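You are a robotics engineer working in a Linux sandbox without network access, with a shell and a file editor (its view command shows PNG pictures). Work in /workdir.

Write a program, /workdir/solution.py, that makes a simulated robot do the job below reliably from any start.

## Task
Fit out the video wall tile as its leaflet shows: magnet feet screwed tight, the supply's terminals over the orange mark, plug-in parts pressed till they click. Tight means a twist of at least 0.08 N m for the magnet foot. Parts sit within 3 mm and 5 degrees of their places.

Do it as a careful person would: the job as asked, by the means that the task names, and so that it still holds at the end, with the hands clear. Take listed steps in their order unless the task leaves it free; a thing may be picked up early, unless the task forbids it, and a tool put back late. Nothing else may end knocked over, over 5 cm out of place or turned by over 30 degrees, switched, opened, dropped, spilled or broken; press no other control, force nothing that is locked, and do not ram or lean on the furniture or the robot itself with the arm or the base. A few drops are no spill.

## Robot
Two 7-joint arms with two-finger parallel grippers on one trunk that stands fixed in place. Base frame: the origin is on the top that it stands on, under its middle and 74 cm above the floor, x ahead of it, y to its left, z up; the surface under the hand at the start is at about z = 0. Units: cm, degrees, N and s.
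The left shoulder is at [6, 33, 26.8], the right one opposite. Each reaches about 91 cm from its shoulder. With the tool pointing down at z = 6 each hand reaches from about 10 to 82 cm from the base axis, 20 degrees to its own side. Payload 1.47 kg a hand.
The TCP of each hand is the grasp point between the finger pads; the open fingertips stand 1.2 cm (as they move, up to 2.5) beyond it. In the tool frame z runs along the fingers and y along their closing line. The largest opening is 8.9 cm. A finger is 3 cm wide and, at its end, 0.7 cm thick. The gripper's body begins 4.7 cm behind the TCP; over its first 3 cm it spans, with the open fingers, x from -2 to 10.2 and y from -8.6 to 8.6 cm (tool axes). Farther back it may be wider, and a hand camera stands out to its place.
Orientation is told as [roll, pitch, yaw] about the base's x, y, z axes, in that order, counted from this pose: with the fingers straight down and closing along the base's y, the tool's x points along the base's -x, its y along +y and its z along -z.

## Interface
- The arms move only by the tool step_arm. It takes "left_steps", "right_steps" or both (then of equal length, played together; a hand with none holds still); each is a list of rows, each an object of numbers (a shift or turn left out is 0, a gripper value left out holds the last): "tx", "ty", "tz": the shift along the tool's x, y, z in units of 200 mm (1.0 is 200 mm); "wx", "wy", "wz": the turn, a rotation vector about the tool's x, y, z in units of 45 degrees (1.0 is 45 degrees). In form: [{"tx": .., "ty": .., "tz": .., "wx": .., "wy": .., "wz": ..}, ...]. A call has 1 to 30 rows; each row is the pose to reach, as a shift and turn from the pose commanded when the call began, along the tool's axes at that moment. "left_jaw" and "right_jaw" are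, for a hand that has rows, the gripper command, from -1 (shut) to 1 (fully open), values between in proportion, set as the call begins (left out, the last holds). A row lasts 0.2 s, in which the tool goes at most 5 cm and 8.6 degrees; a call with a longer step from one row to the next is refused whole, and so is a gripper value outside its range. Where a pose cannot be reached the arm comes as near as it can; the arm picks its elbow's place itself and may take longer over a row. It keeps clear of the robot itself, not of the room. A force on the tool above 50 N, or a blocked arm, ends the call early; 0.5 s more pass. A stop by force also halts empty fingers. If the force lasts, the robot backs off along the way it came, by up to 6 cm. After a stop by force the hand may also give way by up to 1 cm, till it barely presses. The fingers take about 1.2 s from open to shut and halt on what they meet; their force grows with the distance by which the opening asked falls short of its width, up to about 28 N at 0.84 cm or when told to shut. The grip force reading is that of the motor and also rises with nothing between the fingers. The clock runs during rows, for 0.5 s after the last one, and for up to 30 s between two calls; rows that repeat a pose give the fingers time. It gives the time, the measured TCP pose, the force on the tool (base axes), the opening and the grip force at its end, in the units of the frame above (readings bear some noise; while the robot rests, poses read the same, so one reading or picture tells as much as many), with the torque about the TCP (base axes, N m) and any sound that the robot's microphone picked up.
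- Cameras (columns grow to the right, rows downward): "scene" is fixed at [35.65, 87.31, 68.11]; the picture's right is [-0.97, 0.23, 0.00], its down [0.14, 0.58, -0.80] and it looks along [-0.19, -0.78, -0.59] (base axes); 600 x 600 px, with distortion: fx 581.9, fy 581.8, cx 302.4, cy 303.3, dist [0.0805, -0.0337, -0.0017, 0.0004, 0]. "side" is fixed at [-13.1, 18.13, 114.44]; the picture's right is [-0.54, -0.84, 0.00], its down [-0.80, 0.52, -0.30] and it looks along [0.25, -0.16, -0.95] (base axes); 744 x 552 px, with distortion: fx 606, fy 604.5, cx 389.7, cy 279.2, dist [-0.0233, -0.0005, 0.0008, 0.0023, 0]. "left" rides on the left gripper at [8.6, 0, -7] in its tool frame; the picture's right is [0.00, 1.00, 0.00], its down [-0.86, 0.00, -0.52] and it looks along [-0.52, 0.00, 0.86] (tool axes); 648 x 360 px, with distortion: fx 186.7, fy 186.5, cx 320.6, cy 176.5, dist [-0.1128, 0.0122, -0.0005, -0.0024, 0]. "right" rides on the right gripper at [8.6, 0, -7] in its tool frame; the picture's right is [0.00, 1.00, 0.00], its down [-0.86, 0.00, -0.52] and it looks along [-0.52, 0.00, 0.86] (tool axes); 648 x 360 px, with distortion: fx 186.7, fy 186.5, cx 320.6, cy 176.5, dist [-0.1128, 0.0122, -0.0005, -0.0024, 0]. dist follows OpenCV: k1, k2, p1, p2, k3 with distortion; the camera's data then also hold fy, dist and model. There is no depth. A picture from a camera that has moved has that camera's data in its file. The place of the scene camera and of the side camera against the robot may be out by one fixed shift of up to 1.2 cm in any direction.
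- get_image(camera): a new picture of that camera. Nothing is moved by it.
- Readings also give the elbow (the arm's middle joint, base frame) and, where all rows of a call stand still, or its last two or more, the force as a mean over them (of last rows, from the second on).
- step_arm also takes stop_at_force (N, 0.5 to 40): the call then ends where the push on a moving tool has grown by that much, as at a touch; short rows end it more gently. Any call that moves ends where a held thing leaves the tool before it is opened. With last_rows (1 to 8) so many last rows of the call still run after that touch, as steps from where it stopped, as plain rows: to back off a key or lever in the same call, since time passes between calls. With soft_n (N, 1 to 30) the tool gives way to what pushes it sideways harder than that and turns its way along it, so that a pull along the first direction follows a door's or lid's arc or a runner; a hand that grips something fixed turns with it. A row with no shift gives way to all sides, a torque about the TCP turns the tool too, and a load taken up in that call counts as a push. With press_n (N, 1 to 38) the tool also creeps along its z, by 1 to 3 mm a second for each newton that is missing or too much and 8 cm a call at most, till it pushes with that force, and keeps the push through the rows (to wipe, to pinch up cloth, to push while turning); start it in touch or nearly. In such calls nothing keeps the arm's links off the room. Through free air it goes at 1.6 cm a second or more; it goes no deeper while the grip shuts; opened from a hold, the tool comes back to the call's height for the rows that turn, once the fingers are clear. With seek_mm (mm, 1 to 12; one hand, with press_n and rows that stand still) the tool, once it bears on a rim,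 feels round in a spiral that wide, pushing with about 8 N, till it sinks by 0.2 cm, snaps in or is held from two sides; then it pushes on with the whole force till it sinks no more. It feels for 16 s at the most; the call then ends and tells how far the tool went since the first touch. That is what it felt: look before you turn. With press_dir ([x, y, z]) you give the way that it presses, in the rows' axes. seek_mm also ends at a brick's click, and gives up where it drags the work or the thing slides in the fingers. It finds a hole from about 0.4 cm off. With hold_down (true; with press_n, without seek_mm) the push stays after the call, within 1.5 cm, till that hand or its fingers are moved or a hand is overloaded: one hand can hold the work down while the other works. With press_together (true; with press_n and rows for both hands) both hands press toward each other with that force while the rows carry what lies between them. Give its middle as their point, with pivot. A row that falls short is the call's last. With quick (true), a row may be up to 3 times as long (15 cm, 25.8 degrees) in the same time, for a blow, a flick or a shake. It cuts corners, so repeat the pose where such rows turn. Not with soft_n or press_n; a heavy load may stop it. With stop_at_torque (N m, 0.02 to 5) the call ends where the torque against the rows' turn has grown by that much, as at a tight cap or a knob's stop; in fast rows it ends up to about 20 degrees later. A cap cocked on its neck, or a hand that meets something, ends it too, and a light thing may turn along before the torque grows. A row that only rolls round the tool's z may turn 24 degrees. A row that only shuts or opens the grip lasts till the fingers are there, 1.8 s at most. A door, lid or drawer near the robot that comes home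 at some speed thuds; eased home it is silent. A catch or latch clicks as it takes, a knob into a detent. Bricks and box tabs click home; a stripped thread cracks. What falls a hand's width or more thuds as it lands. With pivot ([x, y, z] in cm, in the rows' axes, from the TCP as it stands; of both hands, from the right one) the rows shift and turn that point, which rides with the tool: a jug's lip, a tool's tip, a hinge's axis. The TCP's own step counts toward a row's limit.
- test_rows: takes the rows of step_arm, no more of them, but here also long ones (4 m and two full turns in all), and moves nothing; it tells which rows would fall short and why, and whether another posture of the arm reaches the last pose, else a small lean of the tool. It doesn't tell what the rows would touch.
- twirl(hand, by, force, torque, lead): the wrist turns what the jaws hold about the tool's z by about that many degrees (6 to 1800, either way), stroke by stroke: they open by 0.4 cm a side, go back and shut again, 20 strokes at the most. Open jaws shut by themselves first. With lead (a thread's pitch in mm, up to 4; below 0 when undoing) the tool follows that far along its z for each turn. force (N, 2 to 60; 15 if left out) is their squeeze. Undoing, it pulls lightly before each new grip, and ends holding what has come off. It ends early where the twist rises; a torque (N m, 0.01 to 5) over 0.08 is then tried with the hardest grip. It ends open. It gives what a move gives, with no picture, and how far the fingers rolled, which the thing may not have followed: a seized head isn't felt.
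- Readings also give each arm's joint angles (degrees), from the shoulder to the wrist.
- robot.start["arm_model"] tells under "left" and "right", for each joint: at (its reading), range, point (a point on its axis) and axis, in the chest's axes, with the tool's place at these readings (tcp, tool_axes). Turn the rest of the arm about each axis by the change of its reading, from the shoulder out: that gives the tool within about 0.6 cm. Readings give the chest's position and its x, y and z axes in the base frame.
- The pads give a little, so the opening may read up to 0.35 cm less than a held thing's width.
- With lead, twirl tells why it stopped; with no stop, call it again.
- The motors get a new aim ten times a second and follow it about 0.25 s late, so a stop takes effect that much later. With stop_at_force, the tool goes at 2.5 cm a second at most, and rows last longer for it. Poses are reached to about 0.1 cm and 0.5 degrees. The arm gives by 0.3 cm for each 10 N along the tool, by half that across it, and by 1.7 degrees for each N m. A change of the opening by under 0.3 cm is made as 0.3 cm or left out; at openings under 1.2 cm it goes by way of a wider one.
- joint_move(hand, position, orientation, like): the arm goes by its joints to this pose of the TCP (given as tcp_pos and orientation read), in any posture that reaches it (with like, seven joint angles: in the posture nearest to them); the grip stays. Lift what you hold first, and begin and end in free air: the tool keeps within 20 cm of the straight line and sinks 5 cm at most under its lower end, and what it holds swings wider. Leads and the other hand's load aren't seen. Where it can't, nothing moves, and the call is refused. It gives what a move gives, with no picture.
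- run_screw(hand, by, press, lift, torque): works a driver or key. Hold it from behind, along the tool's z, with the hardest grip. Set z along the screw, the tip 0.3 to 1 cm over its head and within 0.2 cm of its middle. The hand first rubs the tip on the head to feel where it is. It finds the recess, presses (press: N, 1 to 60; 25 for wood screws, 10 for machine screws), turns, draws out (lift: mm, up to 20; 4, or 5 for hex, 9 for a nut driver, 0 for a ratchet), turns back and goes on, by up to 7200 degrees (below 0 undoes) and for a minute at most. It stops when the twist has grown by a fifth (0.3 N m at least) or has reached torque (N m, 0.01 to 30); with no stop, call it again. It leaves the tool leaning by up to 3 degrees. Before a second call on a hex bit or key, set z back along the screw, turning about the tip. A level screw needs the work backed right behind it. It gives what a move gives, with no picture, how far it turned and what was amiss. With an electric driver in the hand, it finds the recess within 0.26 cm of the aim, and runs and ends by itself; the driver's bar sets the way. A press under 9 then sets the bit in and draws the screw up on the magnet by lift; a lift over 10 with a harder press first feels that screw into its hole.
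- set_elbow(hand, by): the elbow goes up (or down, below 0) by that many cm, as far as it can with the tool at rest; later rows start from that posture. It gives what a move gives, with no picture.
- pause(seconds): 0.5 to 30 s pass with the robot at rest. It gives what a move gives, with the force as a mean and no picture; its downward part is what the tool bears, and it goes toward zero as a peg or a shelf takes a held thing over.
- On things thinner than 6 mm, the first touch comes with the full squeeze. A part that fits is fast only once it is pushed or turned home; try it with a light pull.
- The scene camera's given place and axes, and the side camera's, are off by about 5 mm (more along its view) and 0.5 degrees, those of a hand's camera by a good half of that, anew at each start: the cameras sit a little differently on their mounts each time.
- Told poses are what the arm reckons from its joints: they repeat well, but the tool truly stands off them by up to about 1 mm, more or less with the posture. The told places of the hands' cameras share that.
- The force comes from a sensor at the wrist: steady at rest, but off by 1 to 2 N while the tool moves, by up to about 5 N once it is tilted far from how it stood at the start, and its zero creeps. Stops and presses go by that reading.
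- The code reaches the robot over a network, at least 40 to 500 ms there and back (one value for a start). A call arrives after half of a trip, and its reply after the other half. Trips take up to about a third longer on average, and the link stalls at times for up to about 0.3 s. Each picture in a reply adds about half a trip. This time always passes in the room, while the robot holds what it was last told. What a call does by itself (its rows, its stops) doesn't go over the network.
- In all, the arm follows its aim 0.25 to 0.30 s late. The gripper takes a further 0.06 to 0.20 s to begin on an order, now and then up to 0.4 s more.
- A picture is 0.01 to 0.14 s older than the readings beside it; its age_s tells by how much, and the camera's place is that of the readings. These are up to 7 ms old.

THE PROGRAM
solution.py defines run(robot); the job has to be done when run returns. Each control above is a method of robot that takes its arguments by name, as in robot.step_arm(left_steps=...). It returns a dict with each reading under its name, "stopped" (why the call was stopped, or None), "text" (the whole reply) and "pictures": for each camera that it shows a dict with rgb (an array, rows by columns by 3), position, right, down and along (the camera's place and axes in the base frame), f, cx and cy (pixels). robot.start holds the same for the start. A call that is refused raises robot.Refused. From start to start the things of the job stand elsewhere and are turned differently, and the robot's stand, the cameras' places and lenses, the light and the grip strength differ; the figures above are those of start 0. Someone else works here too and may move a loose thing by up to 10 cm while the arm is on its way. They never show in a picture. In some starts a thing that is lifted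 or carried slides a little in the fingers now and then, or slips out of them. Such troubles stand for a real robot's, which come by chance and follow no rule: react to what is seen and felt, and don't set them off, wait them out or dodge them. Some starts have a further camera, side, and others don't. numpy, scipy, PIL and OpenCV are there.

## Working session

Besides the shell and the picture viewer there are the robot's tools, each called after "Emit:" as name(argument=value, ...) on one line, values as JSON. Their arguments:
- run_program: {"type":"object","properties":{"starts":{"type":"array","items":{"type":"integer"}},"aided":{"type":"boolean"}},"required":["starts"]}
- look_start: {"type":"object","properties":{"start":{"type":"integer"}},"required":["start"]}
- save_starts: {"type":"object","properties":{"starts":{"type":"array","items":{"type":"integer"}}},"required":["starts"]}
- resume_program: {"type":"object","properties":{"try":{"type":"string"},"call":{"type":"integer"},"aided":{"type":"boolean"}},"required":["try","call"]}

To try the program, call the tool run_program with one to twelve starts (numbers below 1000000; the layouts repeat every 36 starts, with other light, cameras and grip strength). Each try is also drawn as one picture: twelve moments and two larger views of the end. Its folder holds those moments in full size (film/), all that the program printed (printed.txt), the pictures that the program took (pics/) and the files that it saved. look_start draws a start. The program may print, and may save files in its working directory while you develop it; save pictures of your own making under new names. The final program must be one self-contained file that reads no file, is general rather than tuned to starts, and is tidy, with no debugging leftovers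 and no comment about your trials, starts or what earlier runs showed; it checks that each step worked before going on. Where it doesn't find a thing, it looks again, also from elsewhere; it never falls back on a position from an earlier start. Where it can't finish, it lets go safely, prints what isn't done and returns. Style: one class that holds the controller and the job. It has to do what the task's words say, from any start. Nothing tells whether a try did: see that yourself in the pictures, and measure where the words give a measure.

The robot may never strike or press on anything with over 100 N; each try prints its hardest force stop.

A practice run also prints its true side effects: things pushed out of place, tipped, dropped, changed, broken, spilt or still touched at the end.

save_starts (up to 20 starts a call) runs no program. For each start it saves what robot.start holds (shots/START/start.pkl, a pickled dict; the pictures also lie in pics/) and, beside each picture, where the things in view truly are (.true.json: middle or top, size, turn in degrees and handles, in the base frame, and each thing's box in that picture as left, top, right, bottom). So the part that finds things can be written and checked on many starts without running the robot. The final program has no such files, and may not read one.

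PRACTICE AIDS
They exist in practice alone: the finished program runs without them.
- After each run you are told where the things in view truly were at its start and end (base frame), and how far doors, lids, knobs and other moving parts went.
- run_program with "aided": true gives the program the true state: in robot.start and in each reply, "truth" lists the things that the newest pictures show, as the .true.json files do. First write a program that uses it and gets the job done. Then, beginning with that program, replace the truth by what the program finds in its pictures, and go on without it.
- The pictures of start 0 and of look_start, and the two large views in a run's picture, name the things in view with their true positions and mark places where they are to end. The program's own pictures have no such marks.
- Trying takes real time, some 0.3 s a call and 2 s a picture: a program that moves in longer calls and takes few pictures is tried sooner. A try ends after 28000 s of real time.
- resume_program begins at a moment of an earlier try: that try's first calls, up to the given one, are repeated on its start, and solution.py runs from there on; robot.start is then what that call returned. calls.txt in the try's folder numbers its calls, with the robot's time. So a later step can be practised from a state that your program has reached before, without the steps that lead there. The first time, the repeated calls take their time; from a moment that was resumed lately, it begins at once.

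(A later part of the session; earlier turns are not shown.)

```bash
cd /workdir && cat src/h_find.py src/i_plan.py src/j_hand.py
```

```text
    # ------------------------------------------------------------------ finding things

    def find_tile(self):
        """Finds the tile from high up, then measures it and the leaflet from near."""
        for spot in ((32, -15), (32, -40), (32, 10), (32, -65), (32, 35), (50, -15), (15, -15)):
            view = self.look_at((*spot, 0), 44)
            for find in search(scan(view, [], spot, 90), TILE_REST, 0.45)[:2] if view else []:
                near = self.look_at(carry(find.place, (-4, 0, 2)), 30) or view
                place, support = align(TILE, find.place, [near], (1, 1, 0, 0, 0, 6), reaches=(8, 6, 4, 3, 2, 1.5))
                if support > 0.45:
                    face, support = align(LEAFLET, place @ pose((15.9, 0, 0)) @ LEAFLET_LEAN, [near, view],
                                          (1.5, 1.5, 0, 0, 0, 2), reaches=(12, 8, 5, 3, 2))
                    self.tile, self.leaflet = place, face @ inv(LEAFLET_LEAN)
                    return
        raise Setback("the tile is not to be found")

    def fixed_things(self):
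        return [Record(body=TILE, place=self.tile), Record(body=FIXTURE, place=self.tile),
                Record(body=LEAFLET_STAND, place=self.leaflet)] + self.fitted

    def ground_things(self):
        return self.fixed_things() + self.holders

    def on_bench(self, points):
        """Which points lie over this job's part of the table."""
        local = carry(inv(self.tile), points)
        return ((points[:, 0] > -4.8) & (local[:, 0] < 36) & (local[:, 1] > -56) & (local[:, 1] < 52)
                & (np.abs(local[:, :2]).max(1) > 12.5))

    def near_tile(self, points):
        return np.abs(carry(inv(self.tile), points)[..., :2]).max(-1) < 16

    def lose(self, part, point):
        """Notes that a part is to be looked for under a point, lying any way up."""
        part.place, part.like = flat(*point[:2], 2.4 * self.near_tile(point), 0) @ part.rest.pose, 2
        self.loose.append(part)
        self.upset.append(part.kind.name)

    def rests_of(self, *kinds):
        return [rest for made in kinds for rest in made.rests + made.fallen * (made.name in self.upset)]

    def detect(self, looks, size, rests, known, least, within=None):
        """The things in squares of some views. What explains most of a picture is believed first."""
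        finds, believed = [], []
        for view, centre in looks:
            patch = scan(view, known, centre, size, within or self.on_bench)
            finds += [find for rest in rests for find in search(patch, rest, min(least, 0.42))]
        for find in sorted(finds, key=lambda find: -find.gain):
            ray = middle(find) + np.outer(np.arange(-2, 3, 0.4), unit(find.view.camera[:3, 3] - middle(find)))
            if (box_distances(ray, blocks_of(believed)).min() > 0.3
                    and all(np.linalg.norm(middle(find) - middle(thing)) > 1.5 for thing in believed)):
                find.place = align(find.body, find.place, [find.view], (0.4, 0.4, 0, 0, 0, 8), reaches=(3, 2, 1.5))[0]
                find.like = likeness(find.view, find.body, find.place, known)
                if find.like > least:
                    believed.append(find)
        return believed

    def detect_parts(self, looks, size, sought=None):
        """The parts in some views. For one that has fallen, the tile is searched too and less likeness will do."""
        known = self.ground_things()
        finds = self.detect(looks, size, self.rests_of(*PARTS), known, 0.56)
        if sought and sought.name in self.upset:
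            others = known + [find for find in finds if find.kind is not sought]
            faint = self.detect(looks, size, self.rests_of(sought), others, 0.33,
                                lambda points: self.on_bench(points) | self.near_tile(points))
            finds += [find for find in faint if box_distances(middle(find), blocks_of(finds)) > 1]
        return finds

    def survey(self, spots, sought=None):
        """Looks at spots given in the tile's frame and notes all that lies about."""
        points = [carry(self.tile, (*spot, 0)) for spot in spots]
        looks = [(view, point) for point in points for view in [self.look_at(point, 30)] if view]
        self.holders = max(self.detect(looks, 44, self.rests_of(*HOLDERS), self.fixed_things(), 0.65), self.holders, key=len)
        self.loose = self.detect_parts(looks, 44, sought)

    def examine(self, thing):
        """Finds a part anew in near views, and how it rests."""
        first = self.look_at(middle(thing), 19) or self.look_at(middle(thing), 28)
        if first is None:
            thing.like -= 0.3
            raise Setback("no camera gets a view of it")
        finds = [find for find in self.detect_parts([(first, middle(thing))], 30, thing.kind)
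                 if np.linalg.norm((middle(find) - middle(thing))[:2]) < 13]
        thing.like = likeness(first, thing.body, thing.place, self.ground_things()) - 0.15
        part = min([thing] + [find for find in finds if find.kind is thing.kind],
                   key=lambda find: np.linalg.norm(middle(find) - middle(thing)) - 30 * find.like)
        finds = [part] + [find for find in finds if box_distances(middle(find), blocks_of([part])) > 0.3]
        self.loose = [find for find in finds if find is not part] + [
            old for old in self.loose if old is not thing and box_distances(middle(old), blocks_of(finds)) > 0.7]
        views = [first]
        for _ in range(2):
            view = self.look_at(middle(part), 17, [first.hand], views) or self.look_at(middle(part), 20, unlike=views)
            views += [view] if view else []
            fit = self.measure(part, views)
            if fit.score > 1.35 and not fit.tilted or fit.score < 0.7:
                break
        if fit.score < 1:
            raise Setback("it is not where it was thought to be")
        part.rest, part.body, part.place, part.tilted = fit.rest, fit.rest.body, fit.place, fit.tilted
        part.like = 0.75 - 0.02 * self.setbacks
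        self.loose.append(part)
        return part

    def measure(self, part, views):
        """Tries each way that a part may rest against some views; gives the one that fits best."""
        known = self.ground_things() + [thing for thing in self.loose if thing is not part]

        def tried(rest, place, freedom, tilted=False):
            place, support = align(rest.body, place, views, freedom, place[:3, :3] if tilted else np.eye(3),
                                   (7, 5, 3, 2, 1.5) if tilted else (5, 3, 2, 1.5))
            looks = np.mean([likeness(view, rest.body, place, known) for view in views])
            points = carry(place, rest.body.points)
            on_table = abs(points[:, 2].min()) < 0.05
            borne = points[:, 2].min() > -0.3 and box_distances(points - (0, 0, 0.45), blocks_of(known)).min() < 0
            return Record(rest=rest, place=place, tilted=tilted,
                          score=support + looks - 0.06 * tilted - 0.3 * (not (borne or on_table and not tilted)))

        sight = views[0].camera[:3, 3] - middle(part)
        lowest = carry(part.place, part.body.corners)[:, 2].min()
        places = [pose(sight * (height - lowest) / sight[2]) @ part.place for height in np.arange(0, lowest + 3, 0.3)]
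        likeliest = max(places, key=lambda place: likeness(views[-1], part.body, place, known))
        trials = [tried(rest, place @ inv(part.rest.pose) @ flat(0, 0, 0, yaw) @ rest.pose,
                        (0.4, 0.4, rise, 0, 0, 12 if rest.period else 0))
                  for place, rise in ((places[0], 0), (likeliest, 0.3)) for rest in self.rests_of(part.kind)
                  for yaw in range(0, rest.period or 1, 90 if rest is part.rest or part.rest.period else 30)]
        best = max(trials, key=lambda trial: trial.score)
        trials += [tried(best.rest, best.place @ pose(shift * X), (0.4, 0.4, 0.1, 0, 0, 5))
                   for shift in (-1.6, -0.8, 0.8, 1.6) if part.body.radius > 3.5]
        trials.sort(key=lambda trial: -trial.score)
        leans = [np.eye(3)] + [rot(axis, angle) for axis in "xy" for angle in (-35, -17, 17, 35)]
        freedom = (0.4, 0.4, 0.4, 10, 10, 0 if len(part.kind.turns) > 2 else 10)
        for level in trials[:1 if trials[0].score > 1.45 else 3]:
            centre = pose(carry(level.place, level.rest.body.middle), (level.place @ inv(level.rest.pose))[:3, :3])
            for lean in leans[:1 if trials[0].score > 1.45 else None]:
                place = centre @ pose(turn=lean) @ inv(centre) @ level.place
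                sunk = min(carry(place, level.rest.body.corners)[:, 2].min(), 0)
                trial = tried(level.rest, pose(-sight * sunk / sight[2]) @ place, freedom, True)
                trials += [trial] if gap(trial.place, level.place)[1] > 4 else []
        best = max(trials, key=lambda trial: trial.score)
        self.note("measured", [best.rest is r for r in self.rests_of(part.kind)].index(True), carry(best.place, best.rest.body.middle), np.sort([t.score for t in trials])[::-1][:3], "TILTED" * best.tilted, np.degrees(np.arccos(best.place[2, 2].clip(-1, 1))))
        return best

    # ------------------------------------------------------------------ planning

    def surroundings(self, point, without=None):
        """The blocks that a hand at work near a point has to keep off."""
        things = self.ground_things() + [thing for thing in self.loose if thing is not without]
        return self.room() + [item for item in blocks_of(things) if box_distances(point, [item]) < 16]

    def approaches(self, part, place, choices, hands=HANDS, besides=()):
        """The ways to come down on a part at a place with some grasps, the best first. besides: things yet to come."""
        pairs = [(grasp, turn @ grasp.pose) for grasp in choices for turn in part.kind.turns]
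        pairs = [pair for pair in pairs if (place @ pair[1])[2, 2] < -0.65]
        if not pairs:
            return []
        tools, widths = place @ np.array([pair[1] for pair in pairs]), np.array([pair[0].width for pair in pairs])
        blocks, ways = self.surroundings(place[:3, 3], part) + blocks_of(besides), []
        gaps = np.zeros((len(tools), 1 + len(PLAY)))
        for width, (column, play) in itertools.product(set(widths), enumerate((0,) + PLAY)):
            balls, chosen = self.hand_spheres(None, width + play), widths == width
            centres = balls[:, :3] @ tools[chosen, :3, :3].transpose(0, 2, 1) + tools[chosen, None, :3, 3]
            room = np.minimum(box_distances(centres, blocks), centres[..., 2] + 0.7) - balls[:, 3]
            gaps[chosen, column] = np.where((centres[..., 2] - balls[:, 3]).min(1) > 0, room.min(1), -1)
        worth = np.minimum(np.minimum(gaps[:, :1], gaps[:, 1:]), 0.3 * np.array(PLAY))
        free = np.flatnonzero(worth.max(1) > -0.02)
        for hand in hands if len(free) else ():
            low, reached = self.postures(hand, tools[free])
            high, also = self.inverse(hand, tools[free] @ HOVER, low)
            room = np.min([(self.best_clearance(hand, joints, 4), self.room_clearance(hand, joints, self.room(), 4))
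                           for joints in (low, high)], axis=(0, 1))
            cost = (np.maximum(self.strain(low), self.strain(high)) + np.maximum(2.5 - room, 0)
                    + 6 * (0.45 - worth[free].max(1)) + np.degrees(np.arccos(-tools[free, 2, 2].clip(-1, 1))) / 15
                    + 4 * self.failures_near(hand, high))
            for row in np.flatnonzero(reached & also & (room > 0.3) & (np.abs(high - low).max(1) < 35)):
                grasp, turned = pairs[free[row]]
                ways.append(Record(hand=hand, grasp=grasp, pose=turned, joints=high[row], cost=cost[row] + grasp.cost,
                                   opening=grasp.width + PLAY[worth[free[row]].argmax()]))
        return sorted(ways, key=lambda way: way.cost)

    def plan(self, part, aside=False):
        """How to take a part up, and the seat it then goes to or the place where it is laid down first; or None."""
        def meant_to(*uses):
            return [grasp for grasp in part.kind.grasps if grasp.use in uses]

        def straight(place):
            plans = [Record(way=way, seat=seat, fit=fit, relay=None, cost=way.cost + fit.cost)
                     for way in self.approaches(part, place, meant_to("fit", "give"))[:60] for seat, fit in fits
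                     if (fit.grasp is way.grasp and fit.hand == way.hand
                         or way.grasp.use == "give" and fit.hand != way.hand and not fit.grasp.cost)]
            return min(plans, key=lambda plan: plan.cost, default=Record(cost=np.inf))

        fits = list({(id(seat), way.hand, id(way.grasp)): (seat, way) for seat in self.free_seats(part.kind) for way in
                     self.approaches(part, self.tile @ seat, meant_to("fit"))[::-1]}.values())
        best, least = straight(part.place), min((fit.cost for _, fit in fits), default=0)
        best.cost += np.inf if aside else 8 * part.tilted
        takes = self.approaches(part, part.place, meant_to("move", "give")) if best.cost > least + 4 else []
        for place in self.free_places(part) if takes else ():
            later = straight(place).cost
            puts = self.approaches(part, place, meant_to("move", "give")) if later < least + 3 else []
            for put in puts:
                way = next((way for way in takes if way.hand == put.hand and way.grasp is put.grasp), None)
                if way and way.cost + put.cost + later + 2 < best.cost:
                    best = Record(way=way, relay=place, cost=way.cost + put.cost + later + 2)
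            if best.cost < takes[0].cost + least + 4:
                break
        return best if np.isfinite(best.cost) else None

    def free_places(self, part):
        """Poses on the open table where a part may be laid down as it rests now, the handiest first."""
        points = np.array([(x, y, 0.0) for x in range(6, 62, 2) for y in range(-60, 50, 2)])
        turns = [flat(0, 0, 0, yaw) @ part.rest.pose for yaw in range(0, part.rest.period or 1, 45)]
        points = points[self.on_bench(points) & (carry(inv(self.tile), points)[:, 1] < 38)]
        outlines = points[:, None, None] + np.array([carry(turn, part.kind.balls[:, :3]) for turn in turns]) * (1, 1, 0)
        things = self.ground_things() + [thing for thing in self.loose if thing is not part]
        reaches = np.array([np.linalg.norm(outlines - arm.points[0] * (1, 1, 0), axis=-1) for arm in self.arms.values()])
        room = np.minimum.reduce([box_distances(outlines + (0, 0, 0.3), self.room() + blocks_of(things)), reaches.min(0) - 10,
                                  np.linalg.norm(outlines, axis=-1) - 7]).min(-1) - part.kind.balls[0, 3]
        cost = np.where(room > 1, np.abs(reaches.mean(-1) - 42).sum(0) / 10 - np.minimum(room, 5), np.inf)
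        for _ in range(8):
            best = cost.min(1).argmin()
            for turn in np.argsort(cost[best]):
                if np.isfinite(cost[best, turn]):
                    yield pose(points[best]) @ turns[turn]
            cost[np.linalg.norm(points - points[best], axis=1) < 8] = np.inf

    def meeting(self, giver, fit):
        """Postures in which one hand holds its part out and the other can take it as it is to be fitted."""
        part, taker = self.held[giver], OTHER[giver]
        takes = [part.in_hand @ turn @ fit.grasp.pose for turn in part.kind.turns]
        across = min(abs(take[1, 1]) for take in takes) + 0.05
        takes = [take for take in takes if abs(take[1, 1]) < across]
        toward = 90 if giver == "right" else -90
        turns = [rot("z", toward + yaw) @ rot("y", -lean) @ DOWN @ rot("z", spin)
                 for yaw in range(-60, 61, 20) for lean in (30, 45, 60, 75, 90) for spin in range(0, 360, 90)]
        points = np.array(list(itertools.product((18, 24, 30, 38, 46), range(-24, 25, 8), (9, 12, 15))))
        over_tile = np.clip(17 - np.abs(carry(inv(self.tile), points)[:, :2]).max(1), 0, 4) / 3
        extras = over_tile + np.abs(points[:, 1]) / 40 + points[:, 2] / 4
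        pairs = [(pose(point, turn) @ pose(-part.in_hand[:3, 3]), take, extra) for turn in turns for take in takes
                 if (turn @ take[:3, 2])[2] < 0.1 for point, extra in zip(points, extras)]
        pairs = [pairs[index] for index in self.random.permutation(len(pairs))[:1500]]
        gives, takes, cost = (np.array(values) for values in zip(*pairs))
        giving, reached = self.postures(giver, gives)
        taking, also = self.postures(taker, gives @ takes @ STAND_OFF[0])
        closed, near = self.inverse(taker, gives @ takes, taking)
        kept = np.flatnonzero(reached & also & near & (np.abs(closed - taking).max(1) < 25))
        width, blocks = fit.grasp.width + PLAY[0], self.obstacles()
        room = np.minimum.reduce([self.room_clearance(giver, giving[kept], blocks),
                                  self.clearance(taker, taking[kept], blocks, width, giving[kept]),
                                  self.robot_clearance(giver, giving[kept], None, taking[kept]),
                                  self.room_clearance(taker, closed[kept], blocks, width)])
        cost = (cost[kept] + self.strain(giving[kept]) + self.strain(taking[kept]) + self.strain(closed[kept])
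                + np.maximum(3 - room, 0) + np.where(room > 1, 0, np.inf))
        return [Record(give=gives[kept[row]], take=takes[kept[row]], giving=giving[kept[row]], taking=taking[kept[row]],
                       cost=cost[row]) for row in np.argsort(cost)[:6] if np.isfinite(cost[row])]

    # ------------------------------------------------------------------ handling

    def reach(self, way, place):
        """Brings a hand to where it waits before it comes down on a place."""
        goal = place @ way.pose
        if not self.go(way.hand, way.joints, goal @ HOVER):
            raise Setback("there is no free way for the arm")
        if not self.can_glide(way.hand, goal @ pose((0, 0, -3)), goal):
            self.failed[way.hand].append(way.joints)
            raise Setback("the arm cannot come down there")

    def grasp(self, hand, part, grasp, in_hand):
        """Closes in on a part, stopping at a touch, and shuts the fingers on it."""
        start, goal, opening = self.tool(hand), part.place @ inv(in_hand), self.width(hand)
        self.failed[hand].append(self.joints(hand))
        self.glide(hand, goal @ pose((0, 0, max((inv(goal) @ start)[2, 3], -4.5))))
        if self.glide(hand, goal, 0.35, stop_at_force=5):
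            self.set_jaws(hand, 0)
            if abs(self.width(hand) - grasp.width + 0.05) < min(0.3, 0.5 * grasp.width):
                self.loose = [thing for thing in self.loose if thing is not part]
                short = (inv(self.tool(hand)) @ goal)[:3, 3] * (1, 0, 1)
                self.held[hand], part.in_hand, part.width = part, pose(short) @ in_hand, self.width(hand)
                self.failed[hand].pop()
                return
            self.note("width", self.width(hand))
            self.set_jaws(hand, opening)
        self.glide(hand, start)
        raise Setback("the fingers did not get hold of it")

    def let_go(self, hand, place, opening):
        """Leaves the held part at a place and draws the hand back."""
        part, self.held[hand] = self.held[hand], None
        part.place, part.like = place, 2
        self.loose.append(part)
        self.set_jaws(hand, opening)
        self.glide(hand, self.tool(hand) @ HOVER, 1.5)

    def lift(self, hand):
        """Raises the held part gently, and leaves it where it is if it is caught."""
        part, start = self.held[hand], self.tool(hand)
        raised = pose((0, 0, 1.3)) @ start
        self.glide(hand, raised, 0.2, stop_at_force=8)
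        if self.state["stopped"] and start[2, 3] < 9:
            self.failed[hand].append(self.joints(hand))
            self.upset.append(part.kind.name)
            self.let_go(hand, start @ part.in_hand, part.width + PLAY[2])
            raise Setback("it is caught")
        self.glide(hand, raised @ pose((0, 0, -4.7)), 0.5, stop_at_force=12)

    def take(self, part, way):
        """Makes sure from right above that a part is still there, and lifts it."""
        hand = way.hand
        self.set_jaws(hand, way.opening)
        self.reach(way, part.place)
        view = self.see(hand)
        place = align(part.body, part.place, [view], (0.3, 0.3, 0, 0, 0, 4 if part.rest.period else 0))[0]
        like = likeness(view, part.body, place, self.ground_things())
        self.note("take", hand, way.grasp.use, way.grasp.width, way.opening, gap(place, part.place), like, way.cost)
        if like < 0.45 - 0.04 * self.setbacks:
            raise Setback("it is no longer where it was")
        part.place = place
        self.grasp(hand, part, way.grasp, inv(way.pose))
        self.lift(hand)

    def ways_down(self, hand, place):
        """The ways to bring a held part to a place."""
        part = self.held[hand]
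        return self.approaches(part, place, [Record(width=part.width, cost=0, pose=inv(part.in_hand))], [hand])

    def put_down(self, hand, first=()):
        """Lays a held part on the open table, in one of some poses if that can be done."""
        part = self.held[hand]
        for place in itertools.chain(first, self.free_places(part)):
            for way in self.ways_down(hand, place)[:1]:
                self.reach(way, place)
                self.glide(hand, pose((0, 0, 2)) @ place @ way.pose)
                self.glide(hand, pose((0, 0, -0.5)) @ place @ way.pose, 0.15, stop_at_force=3)
                return self.let_go(hand, self.tool(hand) @ part.in_hand, way.opening)
        raise Setback("there is no room to put it down")

    def hand_over(self, giver, fit):
        """Passes a part to the other hand, which takes it by its top."""
        part, taker = self.held[giver], OTHER[giver]
        self.set_jaws(taker, fit.grasp.width + PLAY[0])
        for option in self.meeting(giver, fit):
            take = option.give @ option.take
            if (self.go(giver, option.giving, option.give) and self.travel(taker, option.taking, take @ STAND_OFF[0])
                    and self.can_glide(taker, take @ STAND_OFF[1], take)):
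                break
        else:
            raise Setback("the hands cannot meet")
        views = [self.see(taker)]
        self.glide(taker, take @ STAND_OFF[1])
        views.append(self.see(taker))
        expected = self.tool(giver) @ part.in_hand
        part.place, support = align(part.kind.body, expected, views, (0.3, 0.3, 0.3, 0, 5, 0), self.tool(giver)[:3, :3],
                                    (8, 5, 3, 2, 1.5))
        self.note("meet", gap(part.place, expected), support, (inv(self.tool(giver)) @ part.place)[:3, 3] - part.in_hand[:3, 3], option.cost, option.give[:3, 3])
        taken = Record(**{**vars(part), "rest": part.kind.rests[0], "body": part.kind.body})
        self.grasp(taker, taken, fit.grasp, inv(option.take) @ part.in_hand)
        self.held[giver] = None
        self.set_jaws(giver, part.width + PLAY[1])
        self.glide(giver, self.tool(giver) @ pose((0, 0, -9)), 1.5)
```

```bash
cd /workdir && cat src/k_fit.py src/l_job.py; cat dev.py job.py
```

```text
    # ------------------------------------------------------------------ fitting

    def nudge(self, hand, shift):
        """Shifts the pose that a hand is told to keep; under load the hand itself goes less far."""
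        step = np.array(shift) @ self.tool(hand)[:3, :3] / 20
        return self.call("step_arm", **{hand + "_steps": [dict(zip(("tx", "ty", "tz"), map(float, step)))]})

    def touch(self, hand, goal, high, low):
        """Feels downward from one height over a tool pose to another; gives where from that pose the tool stopped."""
        under = goal[2, 3] + high - self.tool(hand)[2, 3]
        if under > 0:
            self.nudge(hand, (0, 0, under + 0.2))
        self.glide(hand, pose((0, 0, high + 0.15)) @ goal, 1)
        self.glide(hand, pose((0, 0, high)) @ goal, 1)
        self.unloaded = self.force(hand)
        self.glide(hand, pose((0, 0, low)) @ goal, 0.1, stop_at_force=3)
        return self.tool(hand)[:3, 3] - goal[:3, 3]

    def push(self, hand, most, lowest=0.0, firm=0.8):
        """Pushes down ever harder till something clicks or the tool is down at a height.

        The tool gives way to the sides, and is drawn back to where it began the more the firmer it is to be.
        """
        start = self.tool(hand)[:3, 3]
        for _ in range(int(most / 1.5)):
            felt, place = self.force(hand) - self.unloaded, self.tool(hand)[:3, 3]
            if self.clicked() or felt[2] > most - 1 or place[2] < lowest:
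                break
            aside = 0.022 * felt + firm * (start - place)
            if self.nudge(hand, (*aside[:2], -np.clip(0.03 * (most - felt[2]), 0.05, 0.2)))["stopped"]:
                break
        self.note("push", felt, self.sounds, self.tool(hand)[2, 3] - lowest, (place - start)[:2], _) if most > 15 else None

    def clicked(self):
        return "snap" in self.sounds

    def ease_off(self, hand):
        self.nudge(hand, (self.force(hand) - self.unloaded) * (0.015, 0.015, 0.035))

    def sight(self, hand, seat):
        """Measures the held part and its socket in one picture.

        Gives the tool's pose with the part on its seat, and the line of sight, along which the picture tells little.
        """
        part, view = self.held[hand], self.see(hand)
        held = view.tool @ part.in_hand
        ray = unit(carry(held, part.body.middle) - view.camera[:3, 3])
        across = axes(np.cross(view.tool[:3, 1], ray), ray)
        (place, level_fit), (turned, turned_fit) = (
            align(part.body, held, [view], (0.15, 0.02, 0, 0, turn, 0), across, (6, 4, 3, 2, 1.5)) for turn in (0, 4))
        self.note("in hand", ((carry(place, part.body.middle) - carry(held, part.body.middle)) @ across)[:2],
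                  Rotation.from_matrix(turned[:3, :3] @ held[:3, :3].T).as_rotvec(degrees=True) @ across[:, 1], level_fit, turned_fit)
        if gap(turned, held)[1] > 11 + self.setbacks and turned_fit > level_fit:
            part.in_hand = inv(view.tool) @ turned
            raise Setback("it has turned in the fingers")
        part.in_hand = inv(view.tool) @ place
        view.screens += [(thing.body, thing.place) for thing in self.fitted] + [(part.body, place)]
        tile = align(TILE, self.tile, [view], (0.15, 0.15, 0.05, 0.1, 0.1, 0.3))[0]
        socket = around(TILE, seat[:3, 3], part.body.radius + 1.8)
        tile = align(socket, tile, [view], (0.1, 0.1, 0, 0, 0, 0), reaches=(3, 2, 1.5))[0]
        spot = pose((tile @ seat)[:3, 3], (self.tile @ seat)[:3, :3])
        return min(spot @ part.kind.turns @ inv(part.in_hand), key=lambda tool: gap(tool, view.tool)[1]), ray

    def enter(self, hand, seated, ray):
        """Touches the socket's rim to learn how low the part hangs, then probes till it sinks in or the socket yields."""
        made = self.held[hand].kind
        lower = self.touch(hand, seated @ pose((0, 0.45, 0)), made.rim + 0.9, made.rim - 0.6)[2] - made.rim
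        self.note("rim", lower)
        if abs(lower) > 0.6 and not self.clicked():
            raise Setback("it does not meet its socket")
        seated = pose(lower * ray / ray[2]) @ seated
        spots = np.array(list(itertools.product(np.arange(-20, 21) / 50, np.arange(-12, 13) / 50, [0])))
        chances = np.exp(-np.linalg.norm(spots / (0.12, 0.07, 1), axis=1))
        spots = spots @ seated[:3, :3].T * (1, 1, 0)
        depth = 0.15 if made.joint == "screwed" else 0.3
        for _ in range(14):
            if self.clicked():
                return self.tool(hand)
            aim = spots[chances.argmax()]
            touched = self.touch(hand, pose(aim) @ seated, made.rim + 0.3, -0.1)[2]
            if touched > made.rim + 0.35 and not self.clicked():
                raise Setback("it has slid in the fingers")
            if made.joint != "screwed" and touched > made.rim - depth:
                self.push(hand, 11, firm=0)
            reached = self.tool(hand)[:3, 3] - seated[:3, 3]
            self.note("probe", aim @ seated[:3, :2], reached @ seated[:3, :2], made.rim - touched, made.rim - reached[2])
            if reached[2] < made.rim - depth or touched - reached[2] > 0.1:
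                return pose(reached * (1, 1, 0)) @ seated
            self.ease_off(hand)
            for tried, width in ((reached, 0.08), (aim, 0.03)):
                chances *= 1 - 0.97 * np.exp(-(np.linalg.norm((spots - tried)[:, :2], axis=1) / width) ** 4)
        raise Setback("it does not go into its socket")

    def screw(self, hand):
        """Turns a foot till it is tight; tells whether it is, and whether it went in all the way in this go."""
        part, self.held[hand], turned, tight = self.held[hand], None, 0, False
        for _ in range(5):
            reply = self.call("twirl", hand=hand, by=1500, force=15, torque=0.12, lead=0.7)
            turned, tight = turned + reply.get("fingers rolled", 0), "twist" in (reply["stopped"] or "")
            if reply["stopped"] or turned > 3500:
                break
        self.note("turned", turned, reply["stopped"], self.sounds)
        self.held[hand], part.tight = part, tight
        return tight and turned > 1500

    def drive(self, hand, seat, seated, opening):
        """Screws or pushes a part into the socket that it has entered and lets go; tells whether it is surely fast."""
        part = self.held[hand]
        if part.kind.joint == "screwed":
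            fast = self.screw(hand)
        else:
            self.push(hand, 38 if part.kind.joint == "plugged" else 24, seated[2, 3] - 0.15)
            fast = self.clicked()
            self.ease_off(hand)
        self.note("at", self.tool(hand)[:3, 3] - seated[:3, 3])
        part.closing = self.tool(hand)[:3, 1]
        self.let_go(hand, self.tile @ seat, opening)
        return fast

    def press_home(self, part):
        """Feels with the shut fingertips how far a part stands above its seat, and presses on it if it does.

        Gives the height that is left: 0 once the part is home, None if it is not in its socket.
        """
        top, height = 9 - cast(part.body, (0, 0, 9), np.array([(0, 0, 8)]))[1][0], None
        for may_press in (part.kind.joint != "screwed", True, False):
            way = min(self.approaches(part, part.place, grasps("press", 0, (0, 0, top - 0.15))), default=None,
                      key=lambda way: way.cost + max(85 - way.joints[3], 0) / 10 + 4 * self.failures_near(way.hand, way.joints)
                      + np.abs(way.joints - self.joints(way.hand)).max() / 60)
            if way is None:
                break
            hand, home = way.hand, part.place @ way.pose
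            self.set_jaws(hand, 0)
            self.reach(way, part.place)
            height = self.touch(hand, home, part.kind.rim + 0.6, -0.4)[2]
            self.note("top", hand, height)
            proud = 0.17 < height < part.kind.rim + 0.3
            if proud and may_press:
                self.push(hand, 46 if part.kind.joint == "plugged" else 25, home[2, 3] - 0.3)
                self.ease_off(hand)
            self.glide(hand, home @ HOVER, 1.5)
            if abs(height) <= 0.17 or self.clicked():
                return 0
            if not (proud and may_press):
                return height if proud else None
            self.failed[hand].append(way.joints)
        return height

    def secure(self, part, seat):
        """Brings home a part that stands in a seat: by its top, or with a fresh grip across the last, which rights it.

        If neither helps, the part is taken out again.
        """
        for last in (False, False, True):
            height = self.press_home(part)
            if height == 0 and getattr(part, "tight", part.kind.joint != "screwed"):
                return
            self.upset.append(part.kind.name)
            ways = self.approaches(part, part.place, [grasp for grasp in part.kind.grasps if grasp.use == "fit"])
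            if height is None or not ways:
                raise Setback("it is not in its seat")
            way = min(ways, key=lambda way: way.cost + 8 * abs((part.place @ way.pose)[:3, 1] @ getattr(part, "closing", Z)))
            self.set_jaws(way.hand, way.opening)
            self.reach(way, part.place)
            seated, part.place = part.place @ way.pose, pose((0, 0, height)) @ part.place
            self.grasp(way.hand, part, way.grasp, inv(way.pose))
            if last:
                self.lift(way.hand)
                raise Setback("it does not go home")
            if self.drive(way.hand, seat, seated, way.opening):
                return

    def install(self, hand, seat):
        """Sets a held part into a seat and makes sure that it is fast there."""
        part, ways = self.held[hand], self.ways_down(hand, self.tile @ seat)
        if not ways:
            raise Setback("it cannot be fitted as it is held")
        self.reach(ways[0], self.tile @ seat)
        self.glide(hand, pose((0, 0, 3.5)) @ self.tile @ seat @ ways[0].pose)
        self.sounds = ""
        if not self.drive(hand, seat, self.enter(hand, *self.sight(hand, seat)), ways[0].opening):
            self.secure(part, seat)
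        self.tick_off(part, seat)


    # ------------------------------------------------------------------ the job

    def free_seats(self, made):
        return [seat for seat in made.seats if all(thing.seat is not seat for thing in self.fitted)]

    def tick_off(self, part, seat):
        self.loose = [thing for thing in self.loose if thing is not part]
        part.seat, self.setbacks = seat, 0
        self.fitted.append(part)
        self.log(part.kind.name, "fitted")

    def move_aside(self, thing):
        """Lays a part down on the open table."""
        part = self.examine(thing)
        plan = self.plan(part, aside=True)
        if plan is None:
            raise Setback(f"the {part.kind.name} cannot be moved aside")
        self.take(part, plan.way)
        self.put_down(plan.way.hand, [plan.relay])

    def free_tight_spot(self, made):
        """Moves a part that would be hard to get at once the earlier ones stand on the tile; tells if there was one."""
        earlier = itertools.takewhile(lambda other: other is not made, PARTS)
        besides = [Record(body=other.body, place=self.tile @ seat) for other in earlier for seat in other.seats]
        for thing in self.loose:
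            if thing.kind is made and np.abs(carry(inv(self.tile), middle(thing))).max() < 26:
                now, later = (min((way.cost for way in self.approaches(thing, thing.place, made.grasps, HANDS, more)),
                                  default=99) for more in ([], besides))
                if later > now + 3:
                    self.note("tight", now, later)
                    self.move_aside(thing)
                    return True
        return False

    def advance(self, made):
        """Fits a part of a kind to one of its free seats, or else does what has to come first."""
        found = [thing for thing in self.loose if thing.kind is made and thing.like > 0]
        if not found or self.setbacks % 6 == 5:
            self.upset.append(made.name)
            self.survey(np.vstack([SPOTS, (-3, 0)]) + self.random.uniform(-7, 7, (len(SPOTS) + 1, 2)), made)
            raise Setback("the table had to be searched again")
        part = self.examine(max(found, key=lambda thing: thing.like))
        for seat, turn in itertools.product(self.free_seats(made), made.turns):
            distance, angle = gap(part.place, self.tile @ seat @ turn)
            if distance < 0.9 and angle < 15:
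                part.place, self.sounds = self.tile @ seat, ""
                self.secure(part, seat)
                return self.tick_off(part, seat)
        plan, rest = self.plan(part), part.rest
        if plan is None:
            near = [thing for thing in self.loose
                    if thing is not part and box_distances(carry(part.place, part.body.points), blocks_of([thing])).min() < 4]
            if near:
                self.move_aside(near[self.setbacks % len(near)])
            raise Setback("the fingers had no room to take it")
        self.take(part, plan.way)
        if plan.relay is not None:
            return self.put_down(plan.way.hand, [plan.relay])
        if plan.fit.hand != plan.way.hand:
            self.hand_over(plan.way.hand, plan.fit)
            if made.body.radius > 3.5 and any(rest is fallen for fallen in made.fallen):
                return self.put_down(plan.fit.hand)
        self.install(plan.fit.hand, plan.seat)

    def recover(self):
        """Draws the hands back from what they are near, and lays down what they hold."""
        for hand in sorted(HANDS, key=lambda hand: bool(self.held[hand])):
            back = self.tool(hand) @ pose((0, 0, -5))
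            now, then = self.clearance(hand, np.vstack([self.joints(hand), self.inverse(hand, back, [self.joints(hand)])[0]]),
                                       self.obstacles())
            if self.held[hand] and back[2, 2] < -0.65 and now < 1.5:
                self.lift(hand)
            elif now < min(1.5, then):
                self.glide(hand, back, 0.5, stop_at_force=12)
        for hand in HANDS:
            if self.held[hand]:
                self.put_down(hand)

    def persist(self, step, made, done, tries):
        """Repeats a step for a kind of part till it is done, and begins anew after each setback."""
        self.setbacks = 0
        for _ in range(2 * tries * len(made.seats)):
            try:
                self.recover()
                if done(step(made)):
                    return True
            except (Setback, self.robot.Refused) as setback:
                self.log(f"{made.name}: {setback}")
                self.setbacks += 1
            if self.setbacks >= tries:
                break
        return False

    def withdraw(self):
        """Leaves the hands empty and clear of the work."""
        for _ in range(3):
            try:
                self.recover()
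                break
            except (Setback, self.robot.Refused) as setback:
                self.log(setback)
        for hand in HANDS:
            if self.held[hand]:
                self.glide(hand, pose((0, 0, -14)) @ self.tool(hand), 0.5, stop_at_force=4)
                self.let_go(hand, self.tool(hand), self.width(hand) + PLAY[0])
            self.go(hand, self.homes[hand][0])

    def run(self):
        try:
            self.find_tile()
            self.survey(SPOTS)
            for made in PARTS:
                self.persist(self.free_tight_spot, made, lambda moved: not moved, 4)
            for made in PARTS:
                if not self.persist(self.advance, made, lambda _: not self.free_seats(made), 20):
                    raise Setback(f"gave up on the {made.name}")
        except (Setback, self.robot.Refused) as setback:
            self.log(setback)
        self.withdraw()
        missing = [f"{made.name} ({len(self.free_seats(made))})" for made in PARTS if self.free_seats(made)]
        self.log("not fitted: " + ", ".join(missing) if missing else "the tile is fitted out")


def run(robot):
    TileFitter(robot).run()
import pickle,io,time as _time
REG=[o for k in PARTS+HOLDERS for o in [k,k.body,*k.rests,*k.fallen,*[r.body for r in k.rests+k.fallen],*k.seats,*k.grasps]]
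IDS={id(o):i+1 for i,o in enumerate(REG)}
np.set_printoptions(precision=2,suppress=True,linewidth=170)
class Dev(TileFitter):
    def __init__(s,robot):
        s.pics=[]; s.np=0; super().__init__(robot)
    def snap(s,cam,tag=''):
        r=s.robot.get_image(camera=cam); p=r['pictures'][cam]
        s.dump_pics(); s.np+=1; s.pics.append(dict(p,tag=tag,cam=cam,truth=r.get('truth'),rd={k:v for k,v in s.state.items() if k not in('pictures','truth')}))
        return p
    tag=''
    def log(s,*w):
        with open('log.txt','a') as f: print(f"[{s.state['time']:.0f}]",*w,file=f)
    def note(s,*w):
        s.log(*[np.round(x,2) if isinstance(x,(float,np.floating,tuple)) else x for x in w])
    def take_picture(s,h):
        import sys
        f=sys._getframe(2); tag=f.f_code.co_name
        if tag=='look_at': tag=f.f_back.f_code.co_name
        s.call('pause',seconds=.5); p=s.snap(h,tag)
        s.pics[-1].update(mount=s.cameras[h].mount,gain=s.cameras[h].gain,tile=s.tile,leaflet=s.leaflet,held={a:(b.kind.name,b.in_hand) for a,b in s.held.items() if b},fitted=[(t.kind.name,t.place) for t in s.fitted],holders=[(t.kind.name,t.place) for t in s.holders])
        s.log('pic',s.np-1,tag,h[0])
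        for a,b in s.held.items():
            T=[t for t in s.pics[-1]['truth'] or [] if b and t['name']==b.kind.name]
            if T:
                E=s.tool(a)@b.in_hand; c=carry(E,b.body.middle); t=min(T,key=lambda t:np.linalg.norm(t['centre']-c))
                s.note('TRUE',a,(t['centre']-c)@s.tool(a)[:3,:3],'tilt',t['tilt'],np.degrees(np.arccos(min(1,E[2,2]))))
        return p['rgb']
    verbose=False
    def call(s,name,**a):
        try: r=super().call(name,**a)
        except Setback:
            s.log('  LOST in',name,[s.tool(h)[:3,3] for h in HANDS],s.state['stopped'],s.state.get('heard')); raise
        extra={k:v for k,v in r.items() if not k.startswith(('left_','right_','chest','stop')) and 'joints allow' not in k and 'head pan' not in k and k not in('time','text','pictures','truth')}
        if r['stopped'] and 'as was asked' not in r['stopped'] and name!='twirl' or s.verbose or set(extra)-{'fingers rolled','strokes'} and extra.get('heard')!='snap':
            h=a.get('hand') or ('left' if 'left_steps' in a else 'right')
            s.log('  >',name,h[0],*[f'{k}={v}' for k,v in a.items() if not k.endswith('steps') and k not in('hand','like','position','orientation')],'tcp',s.tool(h)[:3,3],'F',s.force(h),'mean',r.get(h+'_mean force'),'M',np.array(r[h+'_moment']),'w',s.width(h),'|',(r['stopped'] or '').split('; the commanded')[0].replace('the force on the tool ',''),extra or '')
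        return r
    states=[]
    def keep(s,tag):
        f=io.BytesIO(); P=pickle.Pickler(f); P.persistent_id=lambda o:IDS.get(id(o))
        for t in s.loose+s.fitted+s.holders+[b for b in s.held.values() if b]: t.view=None
        P.dump({k:getattr(s,k) for k in('tile','leaflet','holders','loose','fitted','held','upset','failed','setbacks')}|{'cameras':{h:Record(**{**vars(c),'frames':[c.frames[0][:1,:1]]*8 if c.frames else [],'table':[]}) for h,c in s.cameras.items()}})
        s.states.append((s.state['time'],tag,f.getvalue()))
    def restore(s,run):
        L=pickle.load(open(f'/workdir/runs/{run}/states.pkl','rb')); t,tag,b=min(L,key=lambda e:abs(e[0]-s.state['time']))
        U=pickle.Unpickler(io.BytesIO(b)); U.persistent_load=lambda i:REG[i-1]; C=s.cameras; vars(s).update(U.load()); [setattr(s.cameras[h],'optics',C[h].optics) for h in HANDS]; s.log('restored',t,tag)
    def advance(s,made):
        s.keep('advance'); s.log('--',made.name); return super().advance(made)
    def install(s,h,seat):
        s.held[h].seat=seat; s.keep('install'); return super().install(h,seat)
    def dump(s):
        pickle.dump(s.states,open('states.pkl','wb')); s.dump_pics()
    def dump_pics(s):
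        with open('pics.pkl','ab') as f:
            for p in s.pics: pickle.dump(dict(p,rgb=cv2.imencode('.png',p['rgb'])[1]),f)
        s.pics=[]
    def goto(s,h,T,margin=0):
        q,ok=s.postures(h,T)
        c=s.clearance(h,q,s.obstacles())[0]
        if not ok[0] or c<margin: raise RuntimeError(('skip',h,T[:3,3],ok,c,q))
        r=s.travel(h,q[0],T)
        if not r: raise RuntimeError(('travel failed',h,T[:3,3]))
        return r
def down(x,y,z,yaw=0,pitch=0): return pose((x,y,z),rot('z',yaw)@rot('y',pitch)@DOWN)
def run(robot):
    s=Dev(robot)
    try: s.run()
    except Exception:
        import traceback; s.log(traceback.format_exc()); print('EXC')
    finally:
        s.dump(); print('fitted',len(s.fitted),'t',s.state['time'])
```

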